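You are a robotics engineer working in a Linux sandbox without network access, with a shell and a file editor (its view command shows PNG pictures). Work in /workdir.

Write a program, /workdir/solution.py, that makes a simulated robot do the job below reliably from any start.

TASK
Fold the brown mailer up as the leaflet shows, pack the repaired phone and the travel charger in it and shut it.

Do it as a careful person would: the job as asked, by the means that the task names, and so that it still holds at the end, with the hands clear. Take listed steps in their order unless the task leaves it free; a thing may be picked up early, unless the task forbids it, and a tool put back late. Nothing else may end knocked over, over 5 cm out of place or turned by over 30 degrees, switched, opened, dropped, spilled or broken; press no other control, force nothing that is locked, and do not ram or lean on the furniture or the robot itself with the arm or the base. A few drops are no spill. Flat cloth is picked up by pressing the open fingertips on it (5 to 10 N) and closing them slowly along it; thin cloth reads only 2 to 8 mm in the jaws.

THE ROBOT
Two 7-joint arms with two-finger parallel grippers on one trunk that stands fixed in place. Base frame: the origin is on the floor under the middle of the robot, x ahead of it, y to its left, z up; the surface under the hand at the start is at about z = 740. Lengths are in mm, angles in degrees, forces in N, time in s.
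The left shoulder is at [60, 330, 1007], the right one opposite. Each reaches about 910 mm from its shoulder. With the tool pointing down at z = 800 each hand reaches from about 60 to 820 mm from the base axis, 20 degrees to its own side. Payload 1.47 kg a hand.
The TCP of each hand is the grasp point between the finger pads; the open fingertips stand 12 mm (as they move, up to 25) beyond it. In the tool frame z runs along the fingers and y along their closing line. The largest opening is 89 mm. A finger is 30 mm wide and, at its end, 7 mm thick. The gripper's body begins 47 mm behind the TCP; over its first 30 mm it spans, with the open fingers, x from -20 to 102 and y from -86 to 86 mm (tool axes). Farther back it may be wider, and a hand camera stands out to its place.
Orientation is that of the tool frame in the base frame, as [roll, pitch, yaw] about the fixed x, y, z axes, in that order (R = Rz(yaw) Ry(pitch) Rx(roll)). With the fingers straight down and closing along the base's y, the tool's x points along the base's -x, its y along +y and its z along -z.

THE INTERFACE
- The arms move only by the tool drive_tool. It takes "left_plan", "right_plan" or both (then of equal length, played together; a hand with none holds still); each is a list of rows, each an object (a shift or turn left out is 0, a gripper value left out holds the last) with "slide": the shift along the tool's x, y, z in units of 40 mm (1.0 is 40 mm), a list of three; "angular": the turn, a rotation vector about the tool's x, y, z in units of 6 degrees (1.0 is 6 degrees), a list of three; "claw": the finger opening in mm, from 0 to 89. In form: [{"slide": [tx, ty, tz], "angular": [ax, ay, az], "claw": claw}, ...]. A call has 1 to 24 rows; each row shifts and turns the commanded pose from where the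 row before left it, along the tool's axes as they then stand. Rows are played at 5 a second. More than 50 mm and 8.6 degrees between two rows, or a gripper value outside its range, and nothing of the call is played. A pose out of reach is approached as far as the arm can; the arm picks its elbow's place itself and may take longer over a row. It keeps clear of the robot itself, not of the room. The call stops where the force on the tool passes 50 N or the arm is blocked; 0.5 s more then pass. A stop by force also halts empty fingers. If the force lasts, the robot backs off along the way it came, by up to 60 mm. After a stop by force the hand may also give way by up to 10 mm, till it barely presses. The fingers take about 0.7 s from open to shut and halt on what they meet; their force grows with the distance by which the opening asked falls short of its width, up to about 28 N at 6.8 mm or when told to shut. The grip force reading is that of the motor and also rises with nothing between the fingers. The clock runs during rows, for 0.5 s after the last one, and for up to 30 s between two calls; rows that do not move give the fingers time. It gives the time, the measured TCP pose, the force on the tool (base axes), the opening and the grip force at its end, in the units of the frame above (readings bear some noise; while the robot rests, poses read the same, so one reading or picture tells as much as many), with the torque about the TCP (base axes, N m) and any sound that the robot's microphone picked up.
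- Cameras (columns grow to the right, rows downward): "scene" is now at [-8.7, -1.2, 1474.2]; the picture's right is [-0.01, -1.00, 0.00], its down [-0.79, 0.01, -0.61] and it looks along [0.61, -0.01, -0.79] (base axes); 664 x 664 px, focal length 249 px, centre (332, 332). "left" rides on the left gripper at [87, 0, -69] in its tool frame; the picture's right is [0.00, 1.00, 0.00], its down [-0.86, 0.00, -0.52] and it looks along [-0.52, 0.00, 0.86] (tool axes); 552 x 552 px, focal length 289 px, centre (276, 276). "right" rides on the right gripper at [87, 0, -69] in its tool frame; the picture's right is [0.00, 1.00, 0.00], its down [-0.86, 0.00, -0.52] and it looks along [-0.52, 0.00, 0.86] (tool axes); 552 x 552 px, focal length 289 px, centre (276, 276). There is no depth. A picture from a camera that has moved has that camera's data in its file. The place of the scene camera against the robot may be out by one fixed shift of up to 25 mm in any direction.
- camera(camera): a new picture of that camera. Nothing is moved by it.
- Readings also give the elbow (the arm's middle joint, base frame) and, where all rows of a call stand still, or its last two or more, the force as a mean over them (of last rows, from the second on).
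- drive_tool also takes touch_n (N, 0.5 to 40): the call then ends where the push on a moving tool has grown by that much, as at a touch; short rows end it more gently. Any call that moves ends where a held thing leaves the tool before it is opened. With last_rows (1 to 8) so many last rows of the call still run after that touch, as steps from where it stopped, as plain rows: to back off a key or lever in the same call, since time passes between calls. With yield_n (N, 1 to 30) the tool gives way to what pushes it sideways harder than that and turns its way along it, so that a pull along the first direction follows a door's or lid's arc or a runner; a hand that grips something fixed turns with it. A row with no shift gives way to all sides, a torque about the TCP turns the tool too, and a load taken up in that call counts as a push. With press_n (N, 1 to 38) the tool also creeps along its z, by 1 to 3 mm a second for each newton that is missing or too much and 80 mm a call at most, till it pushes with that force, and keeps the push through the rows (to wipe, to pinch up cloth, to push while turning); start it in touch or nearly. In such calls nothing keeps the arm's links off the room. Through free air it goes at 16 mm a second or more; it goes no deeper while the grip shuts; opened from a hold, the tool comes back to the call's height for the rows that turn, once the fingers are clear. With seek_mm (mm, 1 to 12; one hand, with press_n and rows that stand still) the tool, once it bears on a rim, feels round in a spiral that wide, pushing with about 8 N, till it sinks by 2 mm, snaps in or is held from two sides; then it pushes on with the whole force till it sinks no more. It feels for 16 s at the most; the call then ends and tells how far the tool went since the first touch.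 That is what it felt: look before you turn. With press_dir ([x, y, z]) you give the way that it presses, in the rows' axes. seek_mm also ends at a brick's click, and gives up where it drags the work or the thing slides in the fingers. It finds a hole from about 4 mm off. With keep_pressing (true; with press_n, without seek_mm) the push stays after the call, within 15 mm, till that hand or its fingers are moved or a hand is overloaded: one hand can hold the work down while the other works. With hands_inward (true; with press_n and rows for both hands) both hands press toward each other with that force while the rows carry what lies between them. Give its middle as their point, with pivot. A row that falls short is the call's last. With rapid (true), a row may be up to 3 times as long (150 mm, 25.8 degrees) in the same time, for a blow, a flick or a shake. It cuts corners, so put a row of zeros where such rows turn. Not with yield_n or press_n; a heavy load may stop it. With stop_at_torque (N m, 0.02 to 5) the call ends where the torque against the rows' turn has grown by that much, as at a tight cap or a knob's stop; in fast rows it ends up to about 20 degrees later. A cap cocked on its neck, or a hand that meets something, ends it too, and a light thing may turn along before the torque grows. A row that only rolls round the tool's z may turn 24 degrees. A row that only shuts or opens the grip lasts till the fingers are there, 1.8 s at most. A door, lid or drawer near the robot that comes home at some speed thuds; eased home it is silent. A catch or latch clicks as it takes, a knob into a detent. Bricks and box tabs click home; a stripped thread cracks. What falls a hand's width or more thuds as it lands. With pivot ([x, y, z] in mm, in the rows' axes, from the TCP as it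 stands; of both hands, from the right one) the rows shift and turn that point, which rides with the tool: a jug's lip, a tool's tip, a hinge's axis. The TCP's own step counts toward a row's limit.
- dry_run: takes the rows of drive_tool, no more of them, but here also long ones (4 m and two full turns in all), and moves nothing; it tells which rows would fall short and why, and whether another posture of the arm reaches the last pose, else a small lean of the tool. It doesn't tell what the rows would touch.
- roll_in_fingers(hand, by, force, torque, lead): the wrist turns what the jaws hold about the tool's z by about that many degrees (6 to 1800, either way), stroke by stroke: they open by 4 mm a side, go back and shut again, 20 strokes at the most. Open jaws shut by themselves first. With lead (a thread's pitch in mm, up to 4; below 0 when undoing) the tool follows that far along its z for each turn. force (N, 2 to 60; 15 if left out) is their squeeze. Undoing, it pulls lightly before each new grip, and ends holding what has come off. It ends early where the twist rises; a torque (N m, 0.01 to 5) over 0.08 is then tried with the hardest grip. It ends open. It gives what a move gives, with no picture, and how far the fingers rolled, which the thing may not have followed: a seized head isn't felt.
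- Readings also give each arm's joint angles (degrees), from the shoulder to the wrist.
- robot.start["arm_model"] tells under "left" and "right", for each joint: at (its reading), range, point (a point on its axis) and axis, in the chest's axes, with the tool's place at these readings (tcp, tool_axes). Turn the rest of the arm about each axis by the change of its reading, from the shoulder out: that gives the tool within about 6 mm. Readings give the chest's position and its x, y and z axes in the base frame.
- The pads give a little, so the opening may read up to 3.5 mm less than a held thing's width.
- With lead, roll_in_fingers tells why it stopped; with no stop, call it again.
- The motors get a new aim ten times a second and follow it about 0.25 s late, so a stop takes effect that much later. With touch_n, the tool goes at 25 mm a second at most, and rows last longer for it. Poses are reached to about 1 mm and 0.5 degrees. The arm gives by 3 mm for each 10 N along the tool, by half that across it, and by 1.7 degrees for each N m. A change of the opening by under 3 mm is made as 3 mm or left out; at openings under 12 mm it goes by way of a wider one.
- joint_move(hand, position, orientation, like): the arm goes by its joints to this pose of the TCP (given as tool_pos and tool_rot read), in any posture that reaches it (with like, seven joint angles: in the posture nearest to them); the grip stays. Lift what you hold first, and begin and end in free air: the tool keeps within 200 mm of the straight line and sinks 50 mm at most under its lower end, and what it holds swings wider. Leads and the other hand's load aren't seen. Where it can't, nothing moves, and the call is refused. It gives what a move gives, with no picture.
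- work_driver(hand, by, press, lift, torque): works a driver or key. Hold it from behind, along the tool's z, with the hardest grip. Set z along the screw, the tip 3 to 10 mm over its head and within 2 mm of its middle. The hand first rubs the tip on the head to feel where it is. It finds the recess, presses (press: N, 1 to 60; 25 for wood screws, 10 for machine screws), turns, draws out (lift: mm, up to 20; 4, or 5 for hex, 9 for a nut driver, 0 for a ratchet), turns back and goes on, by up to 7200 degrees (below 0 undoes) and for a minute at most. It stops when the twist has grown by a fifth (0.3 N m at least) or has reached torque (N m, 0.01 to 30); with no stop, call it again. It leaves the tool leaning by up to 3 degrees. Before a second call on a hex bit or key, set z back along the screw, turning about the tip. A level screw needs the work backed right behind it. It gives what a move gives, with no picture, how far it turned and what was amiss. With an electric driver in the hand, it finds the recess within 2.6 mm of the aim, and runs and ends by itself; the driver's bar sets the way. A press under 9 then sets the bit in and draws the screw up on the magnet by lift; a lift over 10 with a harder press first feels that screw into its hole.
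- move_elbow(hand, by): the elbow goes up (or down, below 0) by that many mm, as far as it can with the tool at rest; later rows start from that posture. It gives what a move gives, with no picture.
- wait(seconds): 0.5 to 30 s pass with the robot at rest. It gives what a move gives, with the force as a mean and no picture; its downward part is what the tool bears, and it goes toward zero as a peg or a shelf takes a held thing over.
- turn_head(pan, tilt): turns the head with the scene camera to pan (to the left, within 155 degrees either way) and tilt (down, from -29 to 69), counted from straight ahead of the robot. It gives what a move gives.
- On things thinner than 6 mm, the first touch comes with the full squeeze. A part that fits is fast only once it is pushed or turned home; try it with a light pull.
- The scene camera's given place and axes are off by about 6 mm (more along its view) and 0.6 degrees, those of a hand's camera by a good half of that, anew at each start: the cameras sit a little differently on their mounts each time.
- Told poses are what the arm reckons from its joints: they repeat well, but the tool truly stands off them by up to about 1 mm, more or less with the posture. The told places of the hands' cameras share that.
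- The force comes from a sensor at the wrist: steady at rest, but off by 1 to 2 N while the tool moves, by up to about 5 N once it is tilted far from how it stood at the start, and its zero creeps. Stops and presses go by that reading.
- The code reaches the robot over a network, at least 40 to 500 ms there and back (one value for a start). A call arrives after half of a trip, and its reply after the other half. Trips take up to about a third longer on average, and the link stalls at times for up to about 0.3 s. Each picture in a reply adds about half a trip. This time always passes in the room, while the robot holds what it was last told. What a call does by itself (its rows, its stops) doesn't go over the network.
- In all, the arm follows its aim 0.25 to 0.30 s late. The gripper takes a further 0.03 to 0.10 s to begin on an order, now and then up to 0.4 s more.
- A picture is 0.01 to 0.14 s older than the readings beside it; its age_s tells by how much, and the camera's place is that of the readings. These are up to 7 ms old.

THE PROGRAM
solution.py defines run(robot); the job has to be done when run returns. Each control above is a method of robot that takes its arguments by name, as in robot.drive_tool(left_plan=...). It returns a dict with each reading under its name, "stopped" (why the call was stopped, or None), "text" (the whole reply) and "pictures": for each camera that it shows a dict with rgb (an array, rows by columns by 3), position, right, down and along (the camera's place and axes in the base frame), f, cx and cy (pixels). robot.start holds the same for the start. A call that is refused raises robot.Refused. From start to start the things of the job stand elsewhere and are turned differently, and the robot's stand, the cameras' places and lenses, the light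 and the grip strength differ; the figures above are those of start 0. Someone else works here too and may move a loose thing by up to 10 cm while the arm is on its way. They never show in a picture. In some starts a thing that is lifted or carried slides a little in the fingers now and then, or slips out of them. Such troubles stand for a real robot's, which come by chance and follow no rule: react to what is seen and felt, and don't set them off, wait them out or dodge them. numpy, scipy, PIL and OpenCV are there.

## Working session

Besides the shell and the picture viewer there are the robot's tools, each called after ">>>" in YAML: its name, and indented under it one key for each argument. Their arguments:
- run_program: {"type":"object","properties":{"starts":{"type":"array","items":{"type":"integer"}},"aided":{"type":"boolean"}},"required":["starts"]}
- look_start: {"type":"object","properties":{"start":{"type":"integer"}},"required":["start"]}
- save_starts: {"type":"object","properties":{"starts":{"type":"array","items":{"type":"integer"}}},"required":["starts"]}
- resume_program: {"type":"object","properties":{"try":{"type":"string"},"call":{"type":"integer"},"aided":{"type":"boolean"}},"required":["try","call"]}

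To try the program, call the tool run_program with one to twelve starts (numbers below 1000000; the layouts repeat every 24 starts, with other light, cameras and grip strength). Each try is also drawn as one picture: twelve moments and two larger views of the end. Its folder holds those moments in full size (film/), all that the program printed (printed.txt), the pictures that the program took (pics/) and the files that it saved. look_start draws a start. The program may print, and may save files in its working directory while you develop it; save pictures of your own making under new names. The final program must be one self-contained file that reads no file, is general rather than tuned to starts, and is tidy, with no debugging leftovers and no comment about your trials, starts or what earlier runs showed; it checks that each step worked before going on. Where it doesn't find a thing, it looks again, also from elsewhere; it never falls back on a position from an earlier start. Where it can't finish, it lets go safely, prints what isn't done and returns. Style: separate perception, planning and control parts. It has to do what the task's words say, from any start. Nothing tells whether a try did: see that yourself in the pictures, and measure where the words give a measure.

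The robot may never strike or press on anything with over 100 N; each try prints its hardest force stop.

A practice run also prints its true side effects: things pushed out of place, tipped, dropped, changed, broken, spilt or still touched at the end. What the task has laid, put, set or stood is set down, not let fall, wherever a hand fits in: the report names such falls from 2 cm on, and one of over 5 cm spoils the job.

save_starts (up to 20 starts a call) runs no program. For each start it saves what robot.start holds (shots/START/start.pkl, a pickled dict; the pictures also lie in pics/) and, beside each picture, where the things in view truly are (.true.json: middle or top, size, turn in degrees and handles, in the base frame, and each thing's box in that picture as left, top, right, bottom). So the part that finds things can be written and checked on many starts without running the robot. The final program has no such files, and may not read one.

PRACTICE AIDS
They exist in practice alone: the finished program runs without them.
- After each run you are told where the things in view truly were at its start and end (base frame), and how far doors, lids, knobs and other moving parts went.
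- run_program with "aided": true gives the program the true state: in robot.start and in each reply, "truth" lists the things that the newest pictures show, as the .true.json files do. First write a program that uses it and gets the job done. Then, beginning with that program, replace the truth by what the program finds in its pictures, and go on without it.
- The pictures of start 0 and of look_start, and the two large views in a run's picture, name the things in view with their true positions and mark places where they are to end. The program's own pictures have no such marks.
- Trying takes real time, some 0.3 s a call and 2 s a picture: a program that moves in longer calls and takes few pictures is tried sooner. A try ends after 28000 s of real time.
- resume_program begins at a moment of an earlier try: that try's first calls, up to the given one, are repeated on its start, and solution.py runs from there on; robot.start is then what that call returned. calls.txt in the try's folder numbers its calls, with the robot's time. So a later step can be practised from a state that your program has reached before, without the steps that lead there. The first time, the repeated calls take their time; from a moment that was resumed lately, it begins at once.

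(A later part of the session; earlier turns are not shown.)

```bash
cd /workdir; ls runs/078_start259 runs/078_start259/pics | head -60 | tr '\n' ' '; head -5 runs/078_start259/printed.txt; head -c 1500 runs/078_start259/calls.txt; grep -c . runs/078_start241/calls.txt; grep -i click runs/078_start241/calls.txt | cut -c1-200
```

```text
runs/078_start259: calls.txt film film.png pics printed.txt solution.py  runs/078_start259/pics: 000_left.json 000_left.png 000_right.json 000_right.png 000_scene.json 000_scene.png 017_scene.json 017_scene.png 024_right.json 024_right.png 030_right.json 030_right.png 033_right.json 033_right.png 046_left.json 046_left.png 053_left.json 053_left.png 056_left.json 056_left.png 061_scene.json 061_scene.png 066_right.json 066_right.png 068_right.json 068_right.png 082_scene.json 082_scene.png 091_right.json 091_right.png 093_right.json 093_right.png 107_scene.json 107_scene.png 114_right.json 114_right.png 121_left.json 121_left.png 128_right.json 128_right.png 138_scene.json 138_scene.png 143_right.json 143_right.png 150_left.json 150_left.png 157_right.json 157_right.png 166_scene.json 166_scene.png 171_right.json Trouble while trying to look: the charger is not to be seen.
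Trouble while trying to bring the mailer to the hands: the charger is not to be seen.
Trouble while trying to look: the charger is not to be seen.
Trouble while trying to bring the mailer to the hands: the charger is not to be seen.
Trouble while trying to look: the charger is not to be seen.
1 1.2 s turn_head
2 2.9 s joint_move
3 4.6 s joint_move
4 6.2 s joint_move
5 8.1 s joint_move
6 9.5 s joint_move
7 11.0 s joint_move
8 12.4 s joint_move
9 13.8 s joint_move
10 15.3 s joint_move
11 16.7 s joint_move
12 17.9 s joint_move
13 19.1 s joint_move
14 19.2 s camera
15 20.8 s drive_tool
16 22.4 s joint_move
17 23.9 s joint_move
18 25.5 s joint_move
19 27.0 s joint_move
20 27.1 s camera
21 29.2 s joint_move
22 31.2 s joint_move
23 33.3 s joint_move
24 35.4 s joint_move
25 35.5 s camera
26 37.6 s joint_move
27 37.7 s camera
28 39.0 s joint_move
29 40.4 s joint_move
30 41.8 s joint_move
31 43.2 s joint_move
32 44.5 s joint_move
33 45.8 s joint_move
34 46.5 s drive_tool
35 48.4 s joint_move
36 50.3 s joint_move
37 52.2 s joint_move
38 52.3 s camera
39 54.4 s joint_move
40 56.4 s joint_move
41 58.5 s joint_move
42 60.5 s joint_move
43 60.6 s camera
44 62.2 s joint_move
45 63.6 s joint_move
46 63.7 s camera
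47 65.1 s joint_move
48 66.4 s joint_move
49 67.7 s joint_move
50 70.0 s camera
51 73.8 s joint_move
52 75.0 s joint_move
53 76.3 s joint_move
54 76.3 s camera
55 77.6 s drive_tool
56 77.7 s camera
57 80.2 s drive_tool
58 81.9 s drive_tool
59 84.7 s drive_tool
60 85.5 s drive_tool
61 87.5 s drive_tool
62 88.5 s drive_tool
63 89.8 s drive_tool
64 91.2 s joint_move
65 92.6 s joint_move
66 94.7 s joint_move
67 94.7 s camera
68 100.4 s drive_tool
69 101.7 s joint_move
70 103.0 s joint_move
71 105.1 s joint_move
72 106.4 s joint_move
73 107.7 s joint_move
74 107.7 s camera
75 841
```

View /workdir/runs/078_start259/film.png

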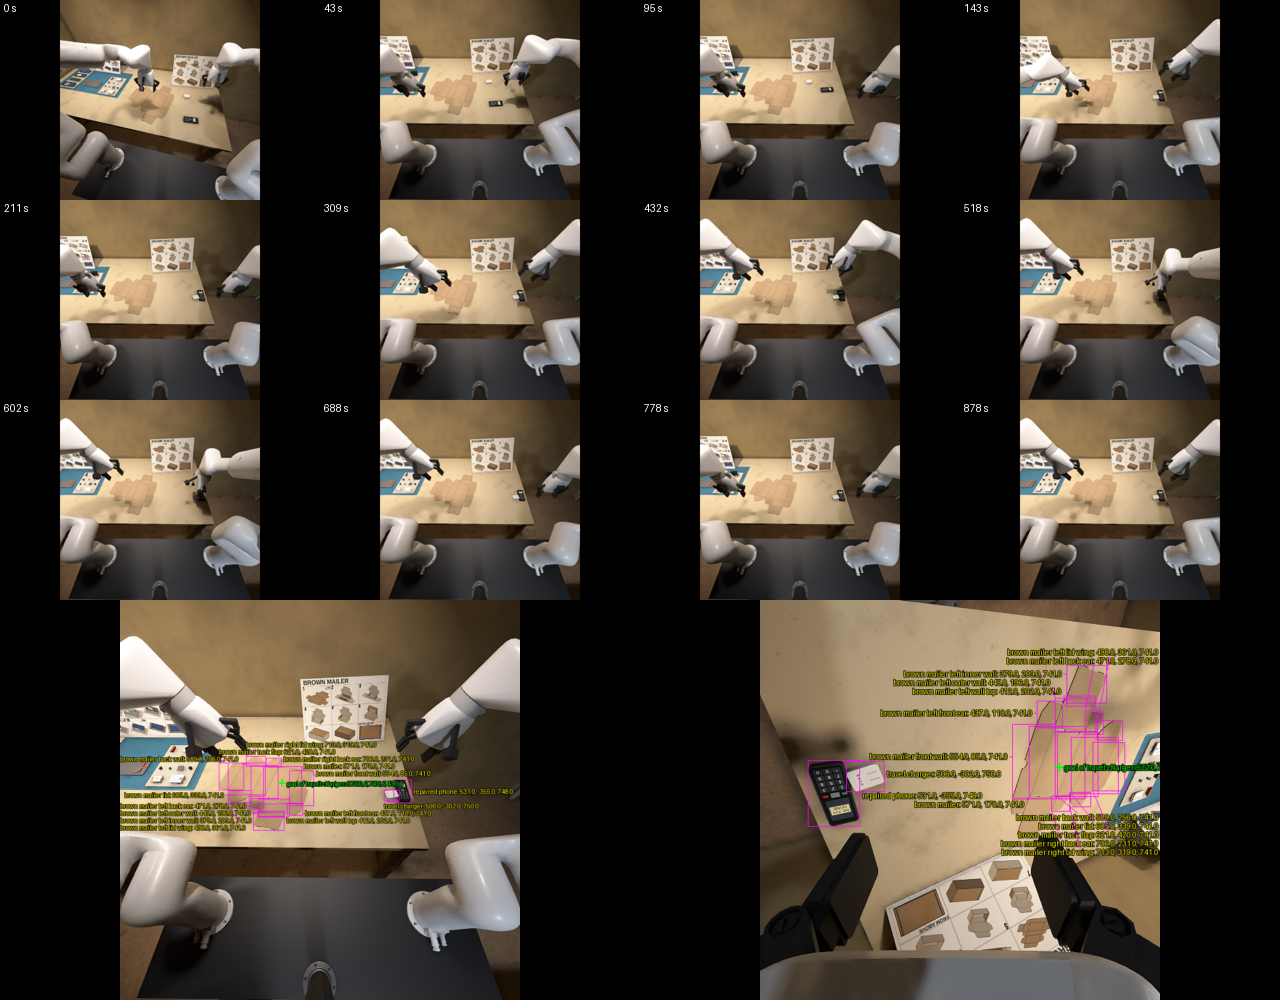

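```bash
cd /workdir; ls; wc -l src/*; ls runs | tail -30; cat dev/rs.sh; cat dev/build.py
```

```text
dev
keep
pics
runs
shots
solution.py
src
start0
  262 src/p1_model.py
  440 src/p2_sight.py
  313 src/p3_plan.py
  250 src/p4_control.py
  626 src/p5_job.py
 1891 total
075_start20
075_start22
075_start23
075_start4
075_start9
076_start4
077_start11
077_start12
077_start13
077_start18
077_start20
077_start21
077_start22
077_start23
077_start3
077_start4
077_start5
077_start8
078_start240
078_start241
078_start242
078_start243
078_start246
078_start247
078_start249
078_start250
078_start253
078_start254
078_start257
078_start259
#!/bin/bash
# writes a dev solution.py: rs.sh "<arguments of drive.run>"
cat > /workdir/solution.py <<EOT
import sys; sys.path.insert(0,'/workdir/dev')
import drive
def run(robot): drive.run(robot,$1)
EOT
import sys; sys.path.insert(0,'/workdir/dev')
import drive
open('/workdir/solution.py','w').write('\n\n\n'.join(open(f'/workdir/src/{p}.py').read().strip('\n') for p in drive.PARTS)+'\n')
```

```bash
cd /workdir; cat src/p5_job.py
```

```text
# ======================================================================== the job

def search(find, views):
    """Looks for something in one view after another."""
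    for view in views:
        try:
            return find(view)
        except Trouble as trouble:
            reason = trouble
    raise reason


class Workplace:
    """The hands and the eyes, and what is known of the things on the bench."""

    def __init__(self, robot):
        self.link, self.sight = Link(robot), Sight()
        self.hands = {name: Hand(self.link, name) for name in SIDES}
        for hand, partner in permutations(self.hands.values()):
            hand.partner = partner
        self.mailer = self.station = self.overview = self.close_view = None
        self.things, self.boxed, self.charger_side = {}, set(), 1
        self.raised, self.latched = set(), set()

    def know(self, mailer):
        self.mailer = mailer
        for hand in self.hands.values():
            hand.frame = Frame(mailer.place, flipped=hand.name == 'left')

    def assume(self, folds):
        self.know(self.mailer._replace(folds={**self.mailer.folds, **folds}))

    def fold(self, name):
        return self.mailer.folds.get(name, 0)

    def pair(self, side):
        """The hand that works on this side, and the one that holds the mailer meanwhile."""
        return self.hands[side], self.hands[side].partner

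    def view(self, camera):
        picture = self.link.picture(camera)
        return View(camera, picture, {name: (*hand.pose(), hand.opening()) for name, hand in self.hands.items()})

    def view_from(self, hand, aim):
        hand.enter([aim.aside(), aim])
        hand.go([aim])
        self.close_view = self.view(hand.name)
        hand.go([aim.aside(z=aim.point[2])])
        return self.close_view

    def take_overview(self):
        for hand in self.hands.values():
            hand.rest()
        self.overview = self.view('scene')

    def look(self, hand, expected=(), aim=LOOK_LOW):
        """Finds the mailer anew, and the folds that are expected at new angles. A surprise takes a second view."""
        hand.withdraw()
        views, expected = [self.view_from(hand, aim)], dict(expected)
        with suppress(Trouble):
            mailer = self.sight.follow_mailer(views, self.mailer, expected)
            if all(abs(mailer.folds[name] - angle) < 7 for name, angle in expected.items()):
                return self.know(mailer)
        self.know(self.sight.follow_mailer(views + [self.view_from(hand, LOOK_WIDE)], self.mailer, expected))

    def hold_down(self, hand, aim, force, by=()):
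        if hand.hold is not aim:
            hand.withdraw()
            hand.press(aim, force, by)

    def hold_wall(self, hand, aim):
        if hand.hold is not aim:
            hand.withdraw()
            hand.pinch(aim, 44)
            hand.push((0, 0, -12))

    def holder_last(self):
        return sorted(self.hands.values(), key=lambda hand: hand.hold is not None)

    def free_hands(self):
        for hand in self.holder_last():
            hand.withdraw()


# ------------------------------------------------------------------------ finding things

def find_blank(work, pans):
    work.link.call('turn_head', pan=next(pans), tilt=55)
    work.take_overview()
    work.know(work.sight.find_blank(work.overview))


def calibrate(work):
    """Views of the flat blank from several sides tell how the cameras really sit."""
    views = []
    for hand in work.hands.values():
        with hand.working_in(Frame(calibration_place(work.mailer.place), flipped=hand.name == 'left')):
            for aim in CALIBRATION:
                hand.enter([aim])
                views.append(work.view(hand.name))
        hand.rest()
    work.know(work.sight.calibrate(work.overview, views, work.mailer))
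    work.station = station_behind(work.sight.bench_edge(work.overview))
    for hand in work.hands.values():
        hand.home = Frame(work.station, flipped=hand.name == 'left')


def bench_views(work):
    """The overview, and then a view from each hand over its half of the bench."""
    yield work.overview
    for hand in work.hands.values():
        with hand.working_in(hand.home):
            view = work.view_from(hand, LOOK_WIDE)
        yield view


def find_things(work):
    """Finds the things that are not in the mailer."""
    work.take_overview()
    for thing in (PHONE, CHARGER):
        if thing not in work.boxed:
            work.things[thing] = search(lambda view: work.sight.find_thing(view, thing, work.mailer), bench_views(work))


def survey(work):
    find_things(work)
    work.know(search(work.sight.find_blank, bench_views(work)))


# ------------------------------------------------------------------------ carrying

Carry = namedtuple('Carry', 'cost hand grasp goal aims')


def carries(work, thing, goals, lean, mailer):
    """The ways to take a thing with that lean of the hand and to bring it to a goal, with their costs."""
    place, edges = work.things[thing], mailer_edges(state_of(work.mailer)).points
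    obstacles = np.vstack([edges[edges[:, 2] > BENCH + 10]] + [
        np.insert(outline_of(other, at), 2, BENCH + 12, 1) for other, at in work.things.items() if other != thing])
    for grasp in grasps(thing, place, lean, mailer):
        room, ahead = room_for(grasp.opened(grasp.width + 16), obstacles)
        room = min(room, room_for(grasp.moved(z=LOW), obstacles)[0])
        risk = 8 * max(0, 6 - room) + max(0, ahead - max(740, place[0] + 50))
        for (hand, goal), turn in product(goals, (0, 180, -180)):
            goal = vec(*goal[:2], place[2] + wrap(goal[2] - place[2], 180) + turn)
            way = [carried(grasp, place, stop).moved(z=height) for stop, height in carry_way(place, goal, mailer)]
            if mailer and way[-1].axes[1, 0] * (goal[1] - mailer.place[1]) > 0:
                continue
            aims = [grasp.drawn_back(130), grasp, *way, carried(grasp, place, goal)]
            with hand.working_in(WORLD):
                postures = hand.arm.postures([hand.target(aim) for aim in aims], CARRY_SWINGS)
            if postures:
                yield Carry(postures[0][0] + risk + 0.1 * np.linalg.norm(goal - place), hand, grasp, goal, aims)


def plan_carry(work, thing, choices, mailer):
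    """The best way to a goal (hand, place) of the first choice that has one; the hand leans only if it has to."""
    for goals, leans in product(choices, ((0,), (18, -18), (32, -32))[:1 if mailer else 3]):
        options = [option for lean in leans for option in carries(work, thing, goals, lean, mailer)]
        if options:
            return min(options, key=lambda option: option.cost)
    raise Trouble(f'no hand gets the {thing.name} to its place')


def close_in(work, thing, hand, grasp):
    """Brings the fingers down around a thing, aiming anew on the way. Gives the aim, or None if it lies elsewhere."""
    boxed = in_tray(work.mailer, work.things[thing])
    for distance in (70 if boxed else 45, 0):
        believed = work.things[thing]
        place = work.things[thing] = work.sight.find_thing(work.view(hand.name), thing, work.mailer, believed)
        if np.linalg.norm(place - believed) > 25:
            return None
        grasp = carried(grasp, believed, place)
        hand.settle()
        around = grasp.opened(grasp.width + (8 if boxed else 20))
        if hand.go([around.drawn_back(distance)], touch=not distance and 4):
            raise Trouble(f'the fingers came down on the {thing.name}')
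    return grasp


def take(work, thing, choices, mailer):
    """Grips a thing, and gives the plan for carrying it."""
    for _ in range(3):
        plan = plan_carry(work, thing, choices, mailer)
        hand = plan.hand
        with hand.working_in(WORLD):
            hand.enter([aim.opened(WIDE) for aim in plan.aims], CARRY_SWINGS)
            grasp = close_in(work, thing, hand, plan.grasp)
            if grasp:
                hand.hold, hand.pinching = grasp, True
                if abs(hand.grip(0) - grasp.width + 1) > 4:
                    raise Trouble(f'the fingers missed the {thing.name}')
                return plan._replace(grasp=grasp.opened(0))
            hand.go([plan.aims[0].opened(WIDE)])
        hand.rest()
    raise Trouble(f'the {thing.name} does not stay in its place')


def lower_into_mailer(work, thing, hand, aim, goal):
    """Lowers a thing between the walls, allowing for how it has slid in the fingers. True if it reached the floor."""
    for trust in (1, 1, 0):
        seen = work.sight.held_thing(work.view(hand.name), thing, work.mailer, goal, OVER_THE_RIM)
        over_seat = aim.moved(*(goal[:2] - seen[:2]) * trust, CARD)
        height = hand.touch_down(over_seat, above=OVER_THE_RIM - CARD) - over_seat.point[2]
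        if height < 27:
            if height > 10:  # it stands on the edge of the other thing
                hand.touch_down(over_seat.moved(*3 * unit(goal[:2] - work.mailer.place[:2])), above=height + 3)
            return True
        hand.go([aim.moved(z=OVER_THE_RIM)], step=25, carrying=True)
    return False


def carry(work, thing, choices, mailer=None):
    """Takes a thing from where it lies and sets it down at a goal, on the bench or in the mailer."""
    _, hand, grasp, goal, _ = take(work, thing, choices, mailer)
    place, width = work.things[thing], round(hand.opening())
    way = [carried(grasp, place, stop).moved(z=height) for stop, height in carry_way(place, goal, mailer)]
    work.boxed.discard(thing)
    with hand.working_in(WORLD):
        try:
            hand.go(way, step=25, carrying=True)
            if not mailer:
                hand.touch_down(carried(grasp, place, goal), above=18, below=8)
            elif lower_into_mailer(work, thing, hand, carried(grasp, place, goal), goal):
                work.things[thing] = goal
                work.boxed.add(thing)
            else:
                hand.touch_down(grasp, by=way[::-1], above=LOW)
        finally:
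            hand.grip(width + (7 if mailer else 16))
            hand.hold, hand.pinching = None, False
            hand.go([hand.place(commanded=True).drawn_back(150)])


# ------------------------------------------------------------------------ getting ready

def at_station(work):
    offset = work.mailer.place - work.station
    return abs(offset[0]) < 7 and abs(offset[1]) < 12 and abs(wrap(offset[2])) < 3.5


def misplaced(work):
    """The things that lie on the blank's route or, once it has arrived, too far off to be taken upright."""
    cover, reach = route_cover(work.mailer.place, work.station), 640 if at_station(work) else np.inf
    return [thing for thing, place in work.things.items() if distances_to(thing, place, cover).min() < 22
            or min(np.linalg.norm(place[:2] - hand.arm.shoulder[:2]) for hand in work.hands.values()) > reach]


def park(work, thing):
    """Lays a thing aside where the bench is bare, in easy reach if there is room."""
    place, clutter = work.things[thing], work.sight.clutter(work.overview)
    taken = np.vstack([route_cover(work.mailer.place, work.station), clutter[distances_to(thing, place, clutter) > 28]]
                      + [outline_of(other, at) for other, at in work.things.items() if other != thing])
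    carry(work, thing, [[(hand, spot) for hand in work.hands.values()
                         for spot in islice(parking_spots(thing, place, taken, hand.arm, reach), 2)]
                        for reach in (620, 780)])


def bring_to_station(work):
    """Clears the blank's route, or else slides it a stretch of its way."""
    for thing in misplaced(work):
        return park(work, thing)
    ways = drag_ways(work.mailer.place, work.station)
    drag_along(work.link, {work.hands[name]: aims for name, aims in ways.items()}, 14)


# ------------------------------------------------------------------------ folding

def lift_front_edge(hand, x, radius, angle, preload):
    """A finger pad presses on the cut edge and lifts it by friction, about a crease at that radius."""
    edge = front_edge(x)
    hand.enter([edge.aside(), edge, edge.moved(y=radius / 2, z=radius)])
    hand.touch_down(edge.moved(y=-7), by=[edge.moved(y=-8, z=110)], below=6)
    hand.shift((0, 9, -0.5), step=3)
    hand.push((0, preload, -3), rounds=5, tolerance=1.5)
    if abs(hand.place(edge.pad).point[1] - edge.point[1]) > 5:
        raise Trouble('the finger did not find the edge of the card')
    start = hand.place(edge.pad, commanded=True)
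    radius -= GIVE * preload
    crease = start.point + vec(0, radius, 0)
    hand.go([start._replace(point=arc(crease, radius, a, FORWARD)) for a in span(0, angle, np.degrees(7 / radius))])
    hand.link.wait(1)
    off = start._replace(point=arc(crease, radius + 22, angle, FORWARD))
    hand.go([off, off.moved(y=-40), off.moved(y=-40, z=max(0, 130 - off.point[2]))])


def loosen_back(work, preloads):
    """Raises the base against the held back wall, which leaves their crease a little bent."""
    worker, holder = work.pair('right')
    work.hold_down(holder, HOLD_BACK, (0, -7, -34))
    work.look(worker)
    lift_front_edge(worker, 30, 173.5, 56, next(preloads))


def level_base(work):
    """Presses the base flat, so that the loosened back wall shows how far it stands off the bench."""
    worker, holder = work.pair('right')
    worker.withdraw()
    work.hold_down(holder, HOLD_FRONT_OF_BASE, (0, 0, -20))
    work.look(worker, {'back': 18})


def raise_back(work):
    worker, holder = work.pair('right')
    if work.fold('back') < 45:
        if holder.hold is not HOLD_FRONT_OF_BASE:
            level_base(work)
        aims = [under_lid(angle) for angle in span(max(5, work.fold('back') - 11), 105, 5)]
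        worker.enter([aims[0].aside()] + aims[::5])
        worker.go([aims[0].moved(190, -100, 110), aims[0].moved(60, 5, 60), aims[0].moved(45, 5, 15), aims[0]])
        worker.go(aims, step=18)
        work.link.wait(3)
        worker.go([under_lid(angle) for angle in span(100, 40, 10)])
        worker.withdraw()
    work.hold_down(holder, HOLD_FLAP, (0, 0, -25))
    work.look(worker, {'back': 51}, LOOK_HIGH)
    aims = [under_lid(angle) for angle in span(work.fold('back') - 16, 143, 5)]
    worker.enter([aims[0].aside()] + aims[::5])
    worker.go([aims[0].moved(190, -60, 30), aims[0].moved(60, 5, 0), aims[0]])
    worker.go(aims, step=18)
    work.link.wait(12)
    worker.go([under_lid(angle) for angle in span(135, 62, 10)])
    worker.shift((130, 0, 0))


def loosen_front(work, preloads):
    worker, holder = work.pair('right')
    work.hold_down(holder, HOLD_BACK_OF_BASE, (0, -7, -34))
    work.look(worker)
    lift_front_edge(worker, 45, 60.5, 88, next(preloads))


def push_front(worker, first, last, dwell):
    aims = [on_front(angle) for angle in span(first, last, 5)]
    worker.enter([aims[0].aside()] + aims[::6])
    worker.go([aims[0].moved(0, -25, 90), aims[0].moved(0, -18, 0), aims[0]])
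    worker.go(aims, step=10)
    worker.link.wait(dwell)
    clear = on_front(100).moved(y=-35, z=12)
    worker.go([on_front(angle) for angle in span(last, 100, 5)] + [clear], step=10)
    worker.shift((0, 0, 60))


def raise_front(work):
    worker, holder = work.pair('right')
    if holder.hold is not HOLD_BACK_OF_BASE:
        work.hold_down(holder, HOLD_BACK_OF_BASE, (0, -7, -34))
        work.look(worker)
    push_front(worker, max(39, work.fold('front') - 10), 145, 12)


def fold_ears(work, side):
    worker, holder = work.pair(side)
    worker.withdraw()
    work.hold_down(holder, HOLD_BASE, (0, 0, -25))
    work.look(worker)
    walls = [wall for wall in ('back', 'front') if work.fold(f'{side} {wall} ear') <= 80]
    worker.enter([on_ear(walls[0], 0).aside()] + [on_ear(wall, angle) for wall in walls for angle in (0, 70, 150)])
    for wall in walls:
        start, end = on_ear(wall, 0, gap=10), on_ear(wall, 70)
        worker.go([start.moved(70, 0, 80), start.moved(35, 0, 10), start])
        worker.go([on_ear(wall, angle) for angle in span(0, 152, 8)], step=10)
        work.link.wait(12)
        worker.go([on_ear(wall, angle) for angle in span(142, 70, 10)] + [end.moved(40, 0, 15), end.moved(70, 0, 70)],
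                  step=20)


def straighten_front(work):
    worker, holder = work.pair('left')
    worker.withdraw()
    work.hold_down(holder, HOLD_BASE, (0, 0, -25))
    push_front(worker, work.fold('front') - 12, 97, 3)


def hold_for_rolling(work, holder):
    """Takes hold of the mailer so that its back wall stands upright, and gives the line that it tilts about."""
    if holder.name in work.latched:
        work.hold_wall(holder, PINCH_SIDE)
        return vec(98, 0, 0)
    if not holder.pinching:
        holder.withdraw()
        upright = on_lid_corner(88, work.fold('lid'))
        holder.pinch(on_lid_corner(work.fold('back'), work.fold('lid')), 56, [upright], aside=(20, 160))
        holder.go([upright], step=6, turn=4)
        holder.push((0, 0, -10))
    return vec(226, 0, 0)


def swing_back_wall(work, holder, angle):
    """Sets the back wall to an angle, as long as no rolled wall holds it yet."""
    if not work.latched:
        holder.go([holder.place(commanded=True).turned(rot('x', angle - work.fold('back')), BACK_CREASE)], step=3)
        work.assume({'back': angle})


def press_tabs_home(work, worker):
    """Pushes the rolled wall down, and again with a firm grip if need be. True once both of its tabs have clicked."""
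    due = 2 * len(work.latched) + 2
    for firm in (False, True):
        if firm:
            worker.ease()
            worker.grip(18)
            worker.shift((0, 0, 24 - worker.place().point[2]), step=6)
            worker.grip(0)
            swing_back_wall(work, worker.partner, 93)
        for _ in range(6):
            if work.link.clicks < due and worker.force()[2] < 30:
                worker.shift((0, 0, -4), step=2)
        if work.link.clicks >= due:
            return True
    return False


def raise_flap(worker, holder, pivot):
    """Tilts the mailer to get a finger under the flat side flap, and raises that."""
    aims = [under_flap(angle) for angle in span(21, 90, 5)]
    worker.enter([aims[0].aside()] + aims[::4] + rolling()[::2] + squeezing()[-1:], ROLL_SWINGS)
    worker.go([aims[0].moved(60, 0, 90), aims[0].moved(50, 0, 10)])
    holder.ease()
    level = holder.place(commanded=True)
    holder.go([level.turned(rot('y', np.degrees(66 / (226 + pivot[0]))), pivot)], step=12, turn=3)
    worker.go(aims[:1])
    holder.go([level], step=10, turn=3)
    holder.push((0, 0, -12))
    worker.go(aims, step=12)


def roll_side(work, side):
    """Rolls a side flap up, over the ears and down inside, till its tabs click into the base."""
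    worker, holder = work.pair(side)
    worker.withdraw()
    pivot = hold_for_rolling(work, holder)
    work.look(worker, {'back': 87})
    swing_back_wall(work, holder, 85)  # keeps the lid's wing behind the rising flap
    if side in work.raised:
        aims = rolling_again()
        worker.enter([aims[0].aside()] + aims[::2] + squeezing()[-1:], ROLL_SWINGS)
        worker.go(aims[:1])
    else:
        aims = rolling()
        raise_flap(worker, holder, pivot)
        work.raised.add(side)
    work.assume(sprung(side))
    worker.go(aims, step=6)
    swing_back_wall(work, holder, 90)  # lowers the back ear under the rolled wall
    worker.hold, worker.pinching = PINCH_SIDE.moved(), True
    worker.go(squeezing(), step=3)
    for lean in (4, 8, 0, -5, 6, 0):
        if worker.opening() > 11 or lean == 0:
            worker.go([worker.place(commanded=True)._replace(axes=tool(0, lean, FORWARD))], turn=2)
    if press_tabs_home(work, worker):
        work.latched.add(side)
        work.assume({**TRAY, **rolled(side)})


def look_at_side(work, side):
    loose = ['back'] * (not work.latched) + list(sprung(side)) * (side in work.raised - work.latched)
    work.look(work.hands[side], {name: work.fold(name) for name in loose})


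def fold_wing(work, side):
    """Leaves a wing a little short of square, so that it will spring against the side wall and hold the lid."""
    worker, holder = work.pair(side)
    worker.withdraw()
    work.hold_wall(holder, PINCH_FRONT)
    work.look(worker, aim=LOOK_HIGH)
    start, end = on_wing(0, gap=14), on_wing(70)
    worker.enter([start.aside(20), start, on_wing(80), on_wing(155)], swings=(0, 20, 40))
    worker.go([start.moved(70, 12, 0), start])
    worker.go([on_wing(angle) for angle in span(0, 155, 8)], step=10)
    work.link.wait(12)
    worker.go([on_wing(angle) for angle in span(146, 70, 10)] + [end.moved(80, 0, 10)], step=15)


def lid_angle(work):
    """How far the lid leans from upright toward the front."""
    return work.fold('back') + work.fold('lid') - 90


def fold_tuck(work):
    """Bends the tuck flap forward while the lid swings back, which leaves the tray open."""
    worker, holder = work.pair('right')
    worker.withdraw()
    work.hold_wall(holder, PINCH_FRONT)
    work.look(worker, {'lid': work.fold('lid'), 'tuck': work.fold('tuck')}, LOOK_HIGH)
    first, last = vec(lid_angle(work), lid_angle(work) + work.fold('tuck')), vec(-75, 68)
    aims = [on_tuck(*(first + (last - first) * part)) for part in np.linspace(0, 1, 17)]
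    worker.pinch(aims[0], 44, aims[4::4], swings=(40, 55, 70), aside=(0, 280))
    worker.go(aims, step=10, turn=5)
    work.link.wait(12)
    worker.go([on_tuck(*(last * part)) for part in np.linspace(1, 0.6, 6)], step=10, turn=5)
    worker.grip(30)
    worker.hold, worker.pinching = None, False
    clear = worker.place(commanded=True).drawn_back(70)
    worker.go([clear, clear._replace(point=vec(*clear.point[:2], max(clear.point[2], 240)))])


# ------------------------------------------------------------------------ packing and shutting

def is_packed(work, thing):
    if thing not in work.boxed:
        return False
    offset = (work.things[thing] - seat_in(work.mailer, thing, work.charger_side)) @ Frame(work.mailer.place).axes
    return abs(offset[0]) < 6.5 and abs(offset[1]) < 20 and abs(wrap(offset[2], 180)) < 12


def pack(work):
    """Sets the next thing into its seat."""
    work.free_hands()
    find_things(work)
    if not work.boxed:
        work.charger_side = 1 if work.things[CHARGER][1] < work.mailer.place[1] else -1
    thing = CHARGER if is_packed(work, PHONE) else PHONE
    seat = seat_in(work.mailer, thing, work.charger_side)
    carry(work, thing, [[(hand, seat) for hand in work.hands.values()]], work.mailer)


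def look_inside(work):
    set_down, work.boxed = work.boxed, set()
    work.free_hands()
    work.look(work.hands['right'], {'lid': work.fold('lid')}, LOOK_HIGH)
    for thing in set_down:
        with suppress(Trouble):
            work.things[thing] = work.sight.find_thing(work.close_view, thing, work.mailer, work.things[thing])
            work.boxed.add(thing)


def is_shut(work):
    return lid_angle(work) > 82


def shut(work):
    worker, holder = work.pair('left')
    worker.withdraw()
    work.hold_down(holder, HOLD_RIM, (0, 0, -12), nudging())
    work.look(worker, {'lid': work.fold('lid')}, LOOK_HIGH)
    aims = [shutting(angle) for angle in span(lid_angle(work) - 5, 96, 3)]
    worker.enter([aims[0].aside(aims[0].point[1], aims[0].point[2] + 40)] + aims[::8], swings=(20, 40, 55))
    worker.go([aims[0].moved(z=32), aims[0]])
    try:
        worker.go(aims, step=10, rows=8)
        work.link.wait(15)
    finally:
        worker.shift((0, 0, 60), step=8)
    work.free_hands()


# ------------------------------------------------------------------------ the sequence

Step = namedtuple('Step', 'words do check done tries', defaults=(3,))


def steps(work):
    def looking(side, expected=(), aim=LOOK_LOW):
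        return partial(work.look, work.hands[side], expected, aim)

    def folded(angle, *panels):
        return lambda: all(work.fold(panel) > angle for panel in panels)

    yield Step('find the mailer', partial(find_blank, work, cycle((0, 15, -15))), None, lambda: work.mailer)
    yield Step('measure the mailer', partial(calibrate, work), None, lambda: work.station is not None)
    yield Step('find the phone and the charger', partial(find_things, work), None, lambda: len(work.things) == 2)
    yield Step('bring the mailer to the hands', partial(bring_to_station, work), partial(survey, work),
               lambda: at_station(work) and not misplaced(work), 20)
    yield Step('loosen the back wall', partial(loosen_back, work, cycle((10, 12, 14))), partial(level_base, work),
               folded(10, 'back'), 8)
    yield Step('raise the back wall', partial(raise_back, work), looking('right', {'back': 80}, LOOK_HIGH),
               folded(73, 'back'))
    yield Step('loosen the front wall', partial(loosen_front, work, cycle((12, 14, 16))),
               looking('right', {'front': 46}), folded(36, 'front'), 8)
    yield Step('raise the front wall', partial(raise_front, work), looking('right', {'front': 84}), folded(75, 'front'))
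    for side in SIDES:
        ears = {f'{side} back ear': 85, f'{side} front ear': 85}
        yield Step(f'fold the {side} ears in', partial(fold_ears, work, side),
                   looking(side, {**ears, 'front': 77, 'back': 76}), folded(77, *ears))
    yield Step('set the front wall upright', partial(straighten_front, work), looking('left', {'front': 85}),
               folded(81, 'front'))
    for side in SIDES:
        yield Step(f'roll the {side} wall in', partial(roll_side, work, side), partial(look_at_side, work, side),
                   lambda side=side: side in work.latched)
    for side in reversed(SIDES):
        yield Step(f'fold the {side} wing in', partial(fold_wing, work, side),
                   looking(side, {f'{side} wing': 87}, LOOK_HIGH), folded(79, f'{side} wing'))
    yield Step('fold the tuck flap', partial(fold_tuck, work), looking('right', {'lid': -43, 'tuck': 86}, LOOK_HIGH),
               folded(75, 'tuck'))
    yield Step('pack the phone and the charger', partial(pack, work), partial(look_inside, work),
               lambda: is_packed(work, PHONE) and is_packed(work, CHARGER), 10)
    yield Step('shut the lid', partial(shut, work), looking('left', {'lid': 91, 'tuck': 90}, LOOK_SIDE),
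               partial(is_shut, work), 4)


def attempt(action, words):
    try:
        action()
        return True
    except (Trouble, ValueError) as trouble:
        print(f'Trouble while trying to {words}: {trouble}.')
        return False


def let_go(work):
    for hand in work.holder_last():
        attempt(hand.withdraw, 'let go')


def carry_out(work, step):
    """Does a step, and does it again while a look at the result shows that it is not done."""
    for _ in range(step.tries):
        if step.done():
            return True
        if not attempt(step.do, step.words):
            let_go(work)
        if step.check:
            attempt(step.check, 'look')
    return step.done()


def run(robot):
    work = Workplace(robot)
    todo = list(steps(work))
    while todo and carry_out(work, todo[0]):
        todo.pop(0)
    let_go(work)
    print('Not done: ' + '; '.join(step.words for step in todo) + '.' if todo else 'The mailer is packed and shut.')
```

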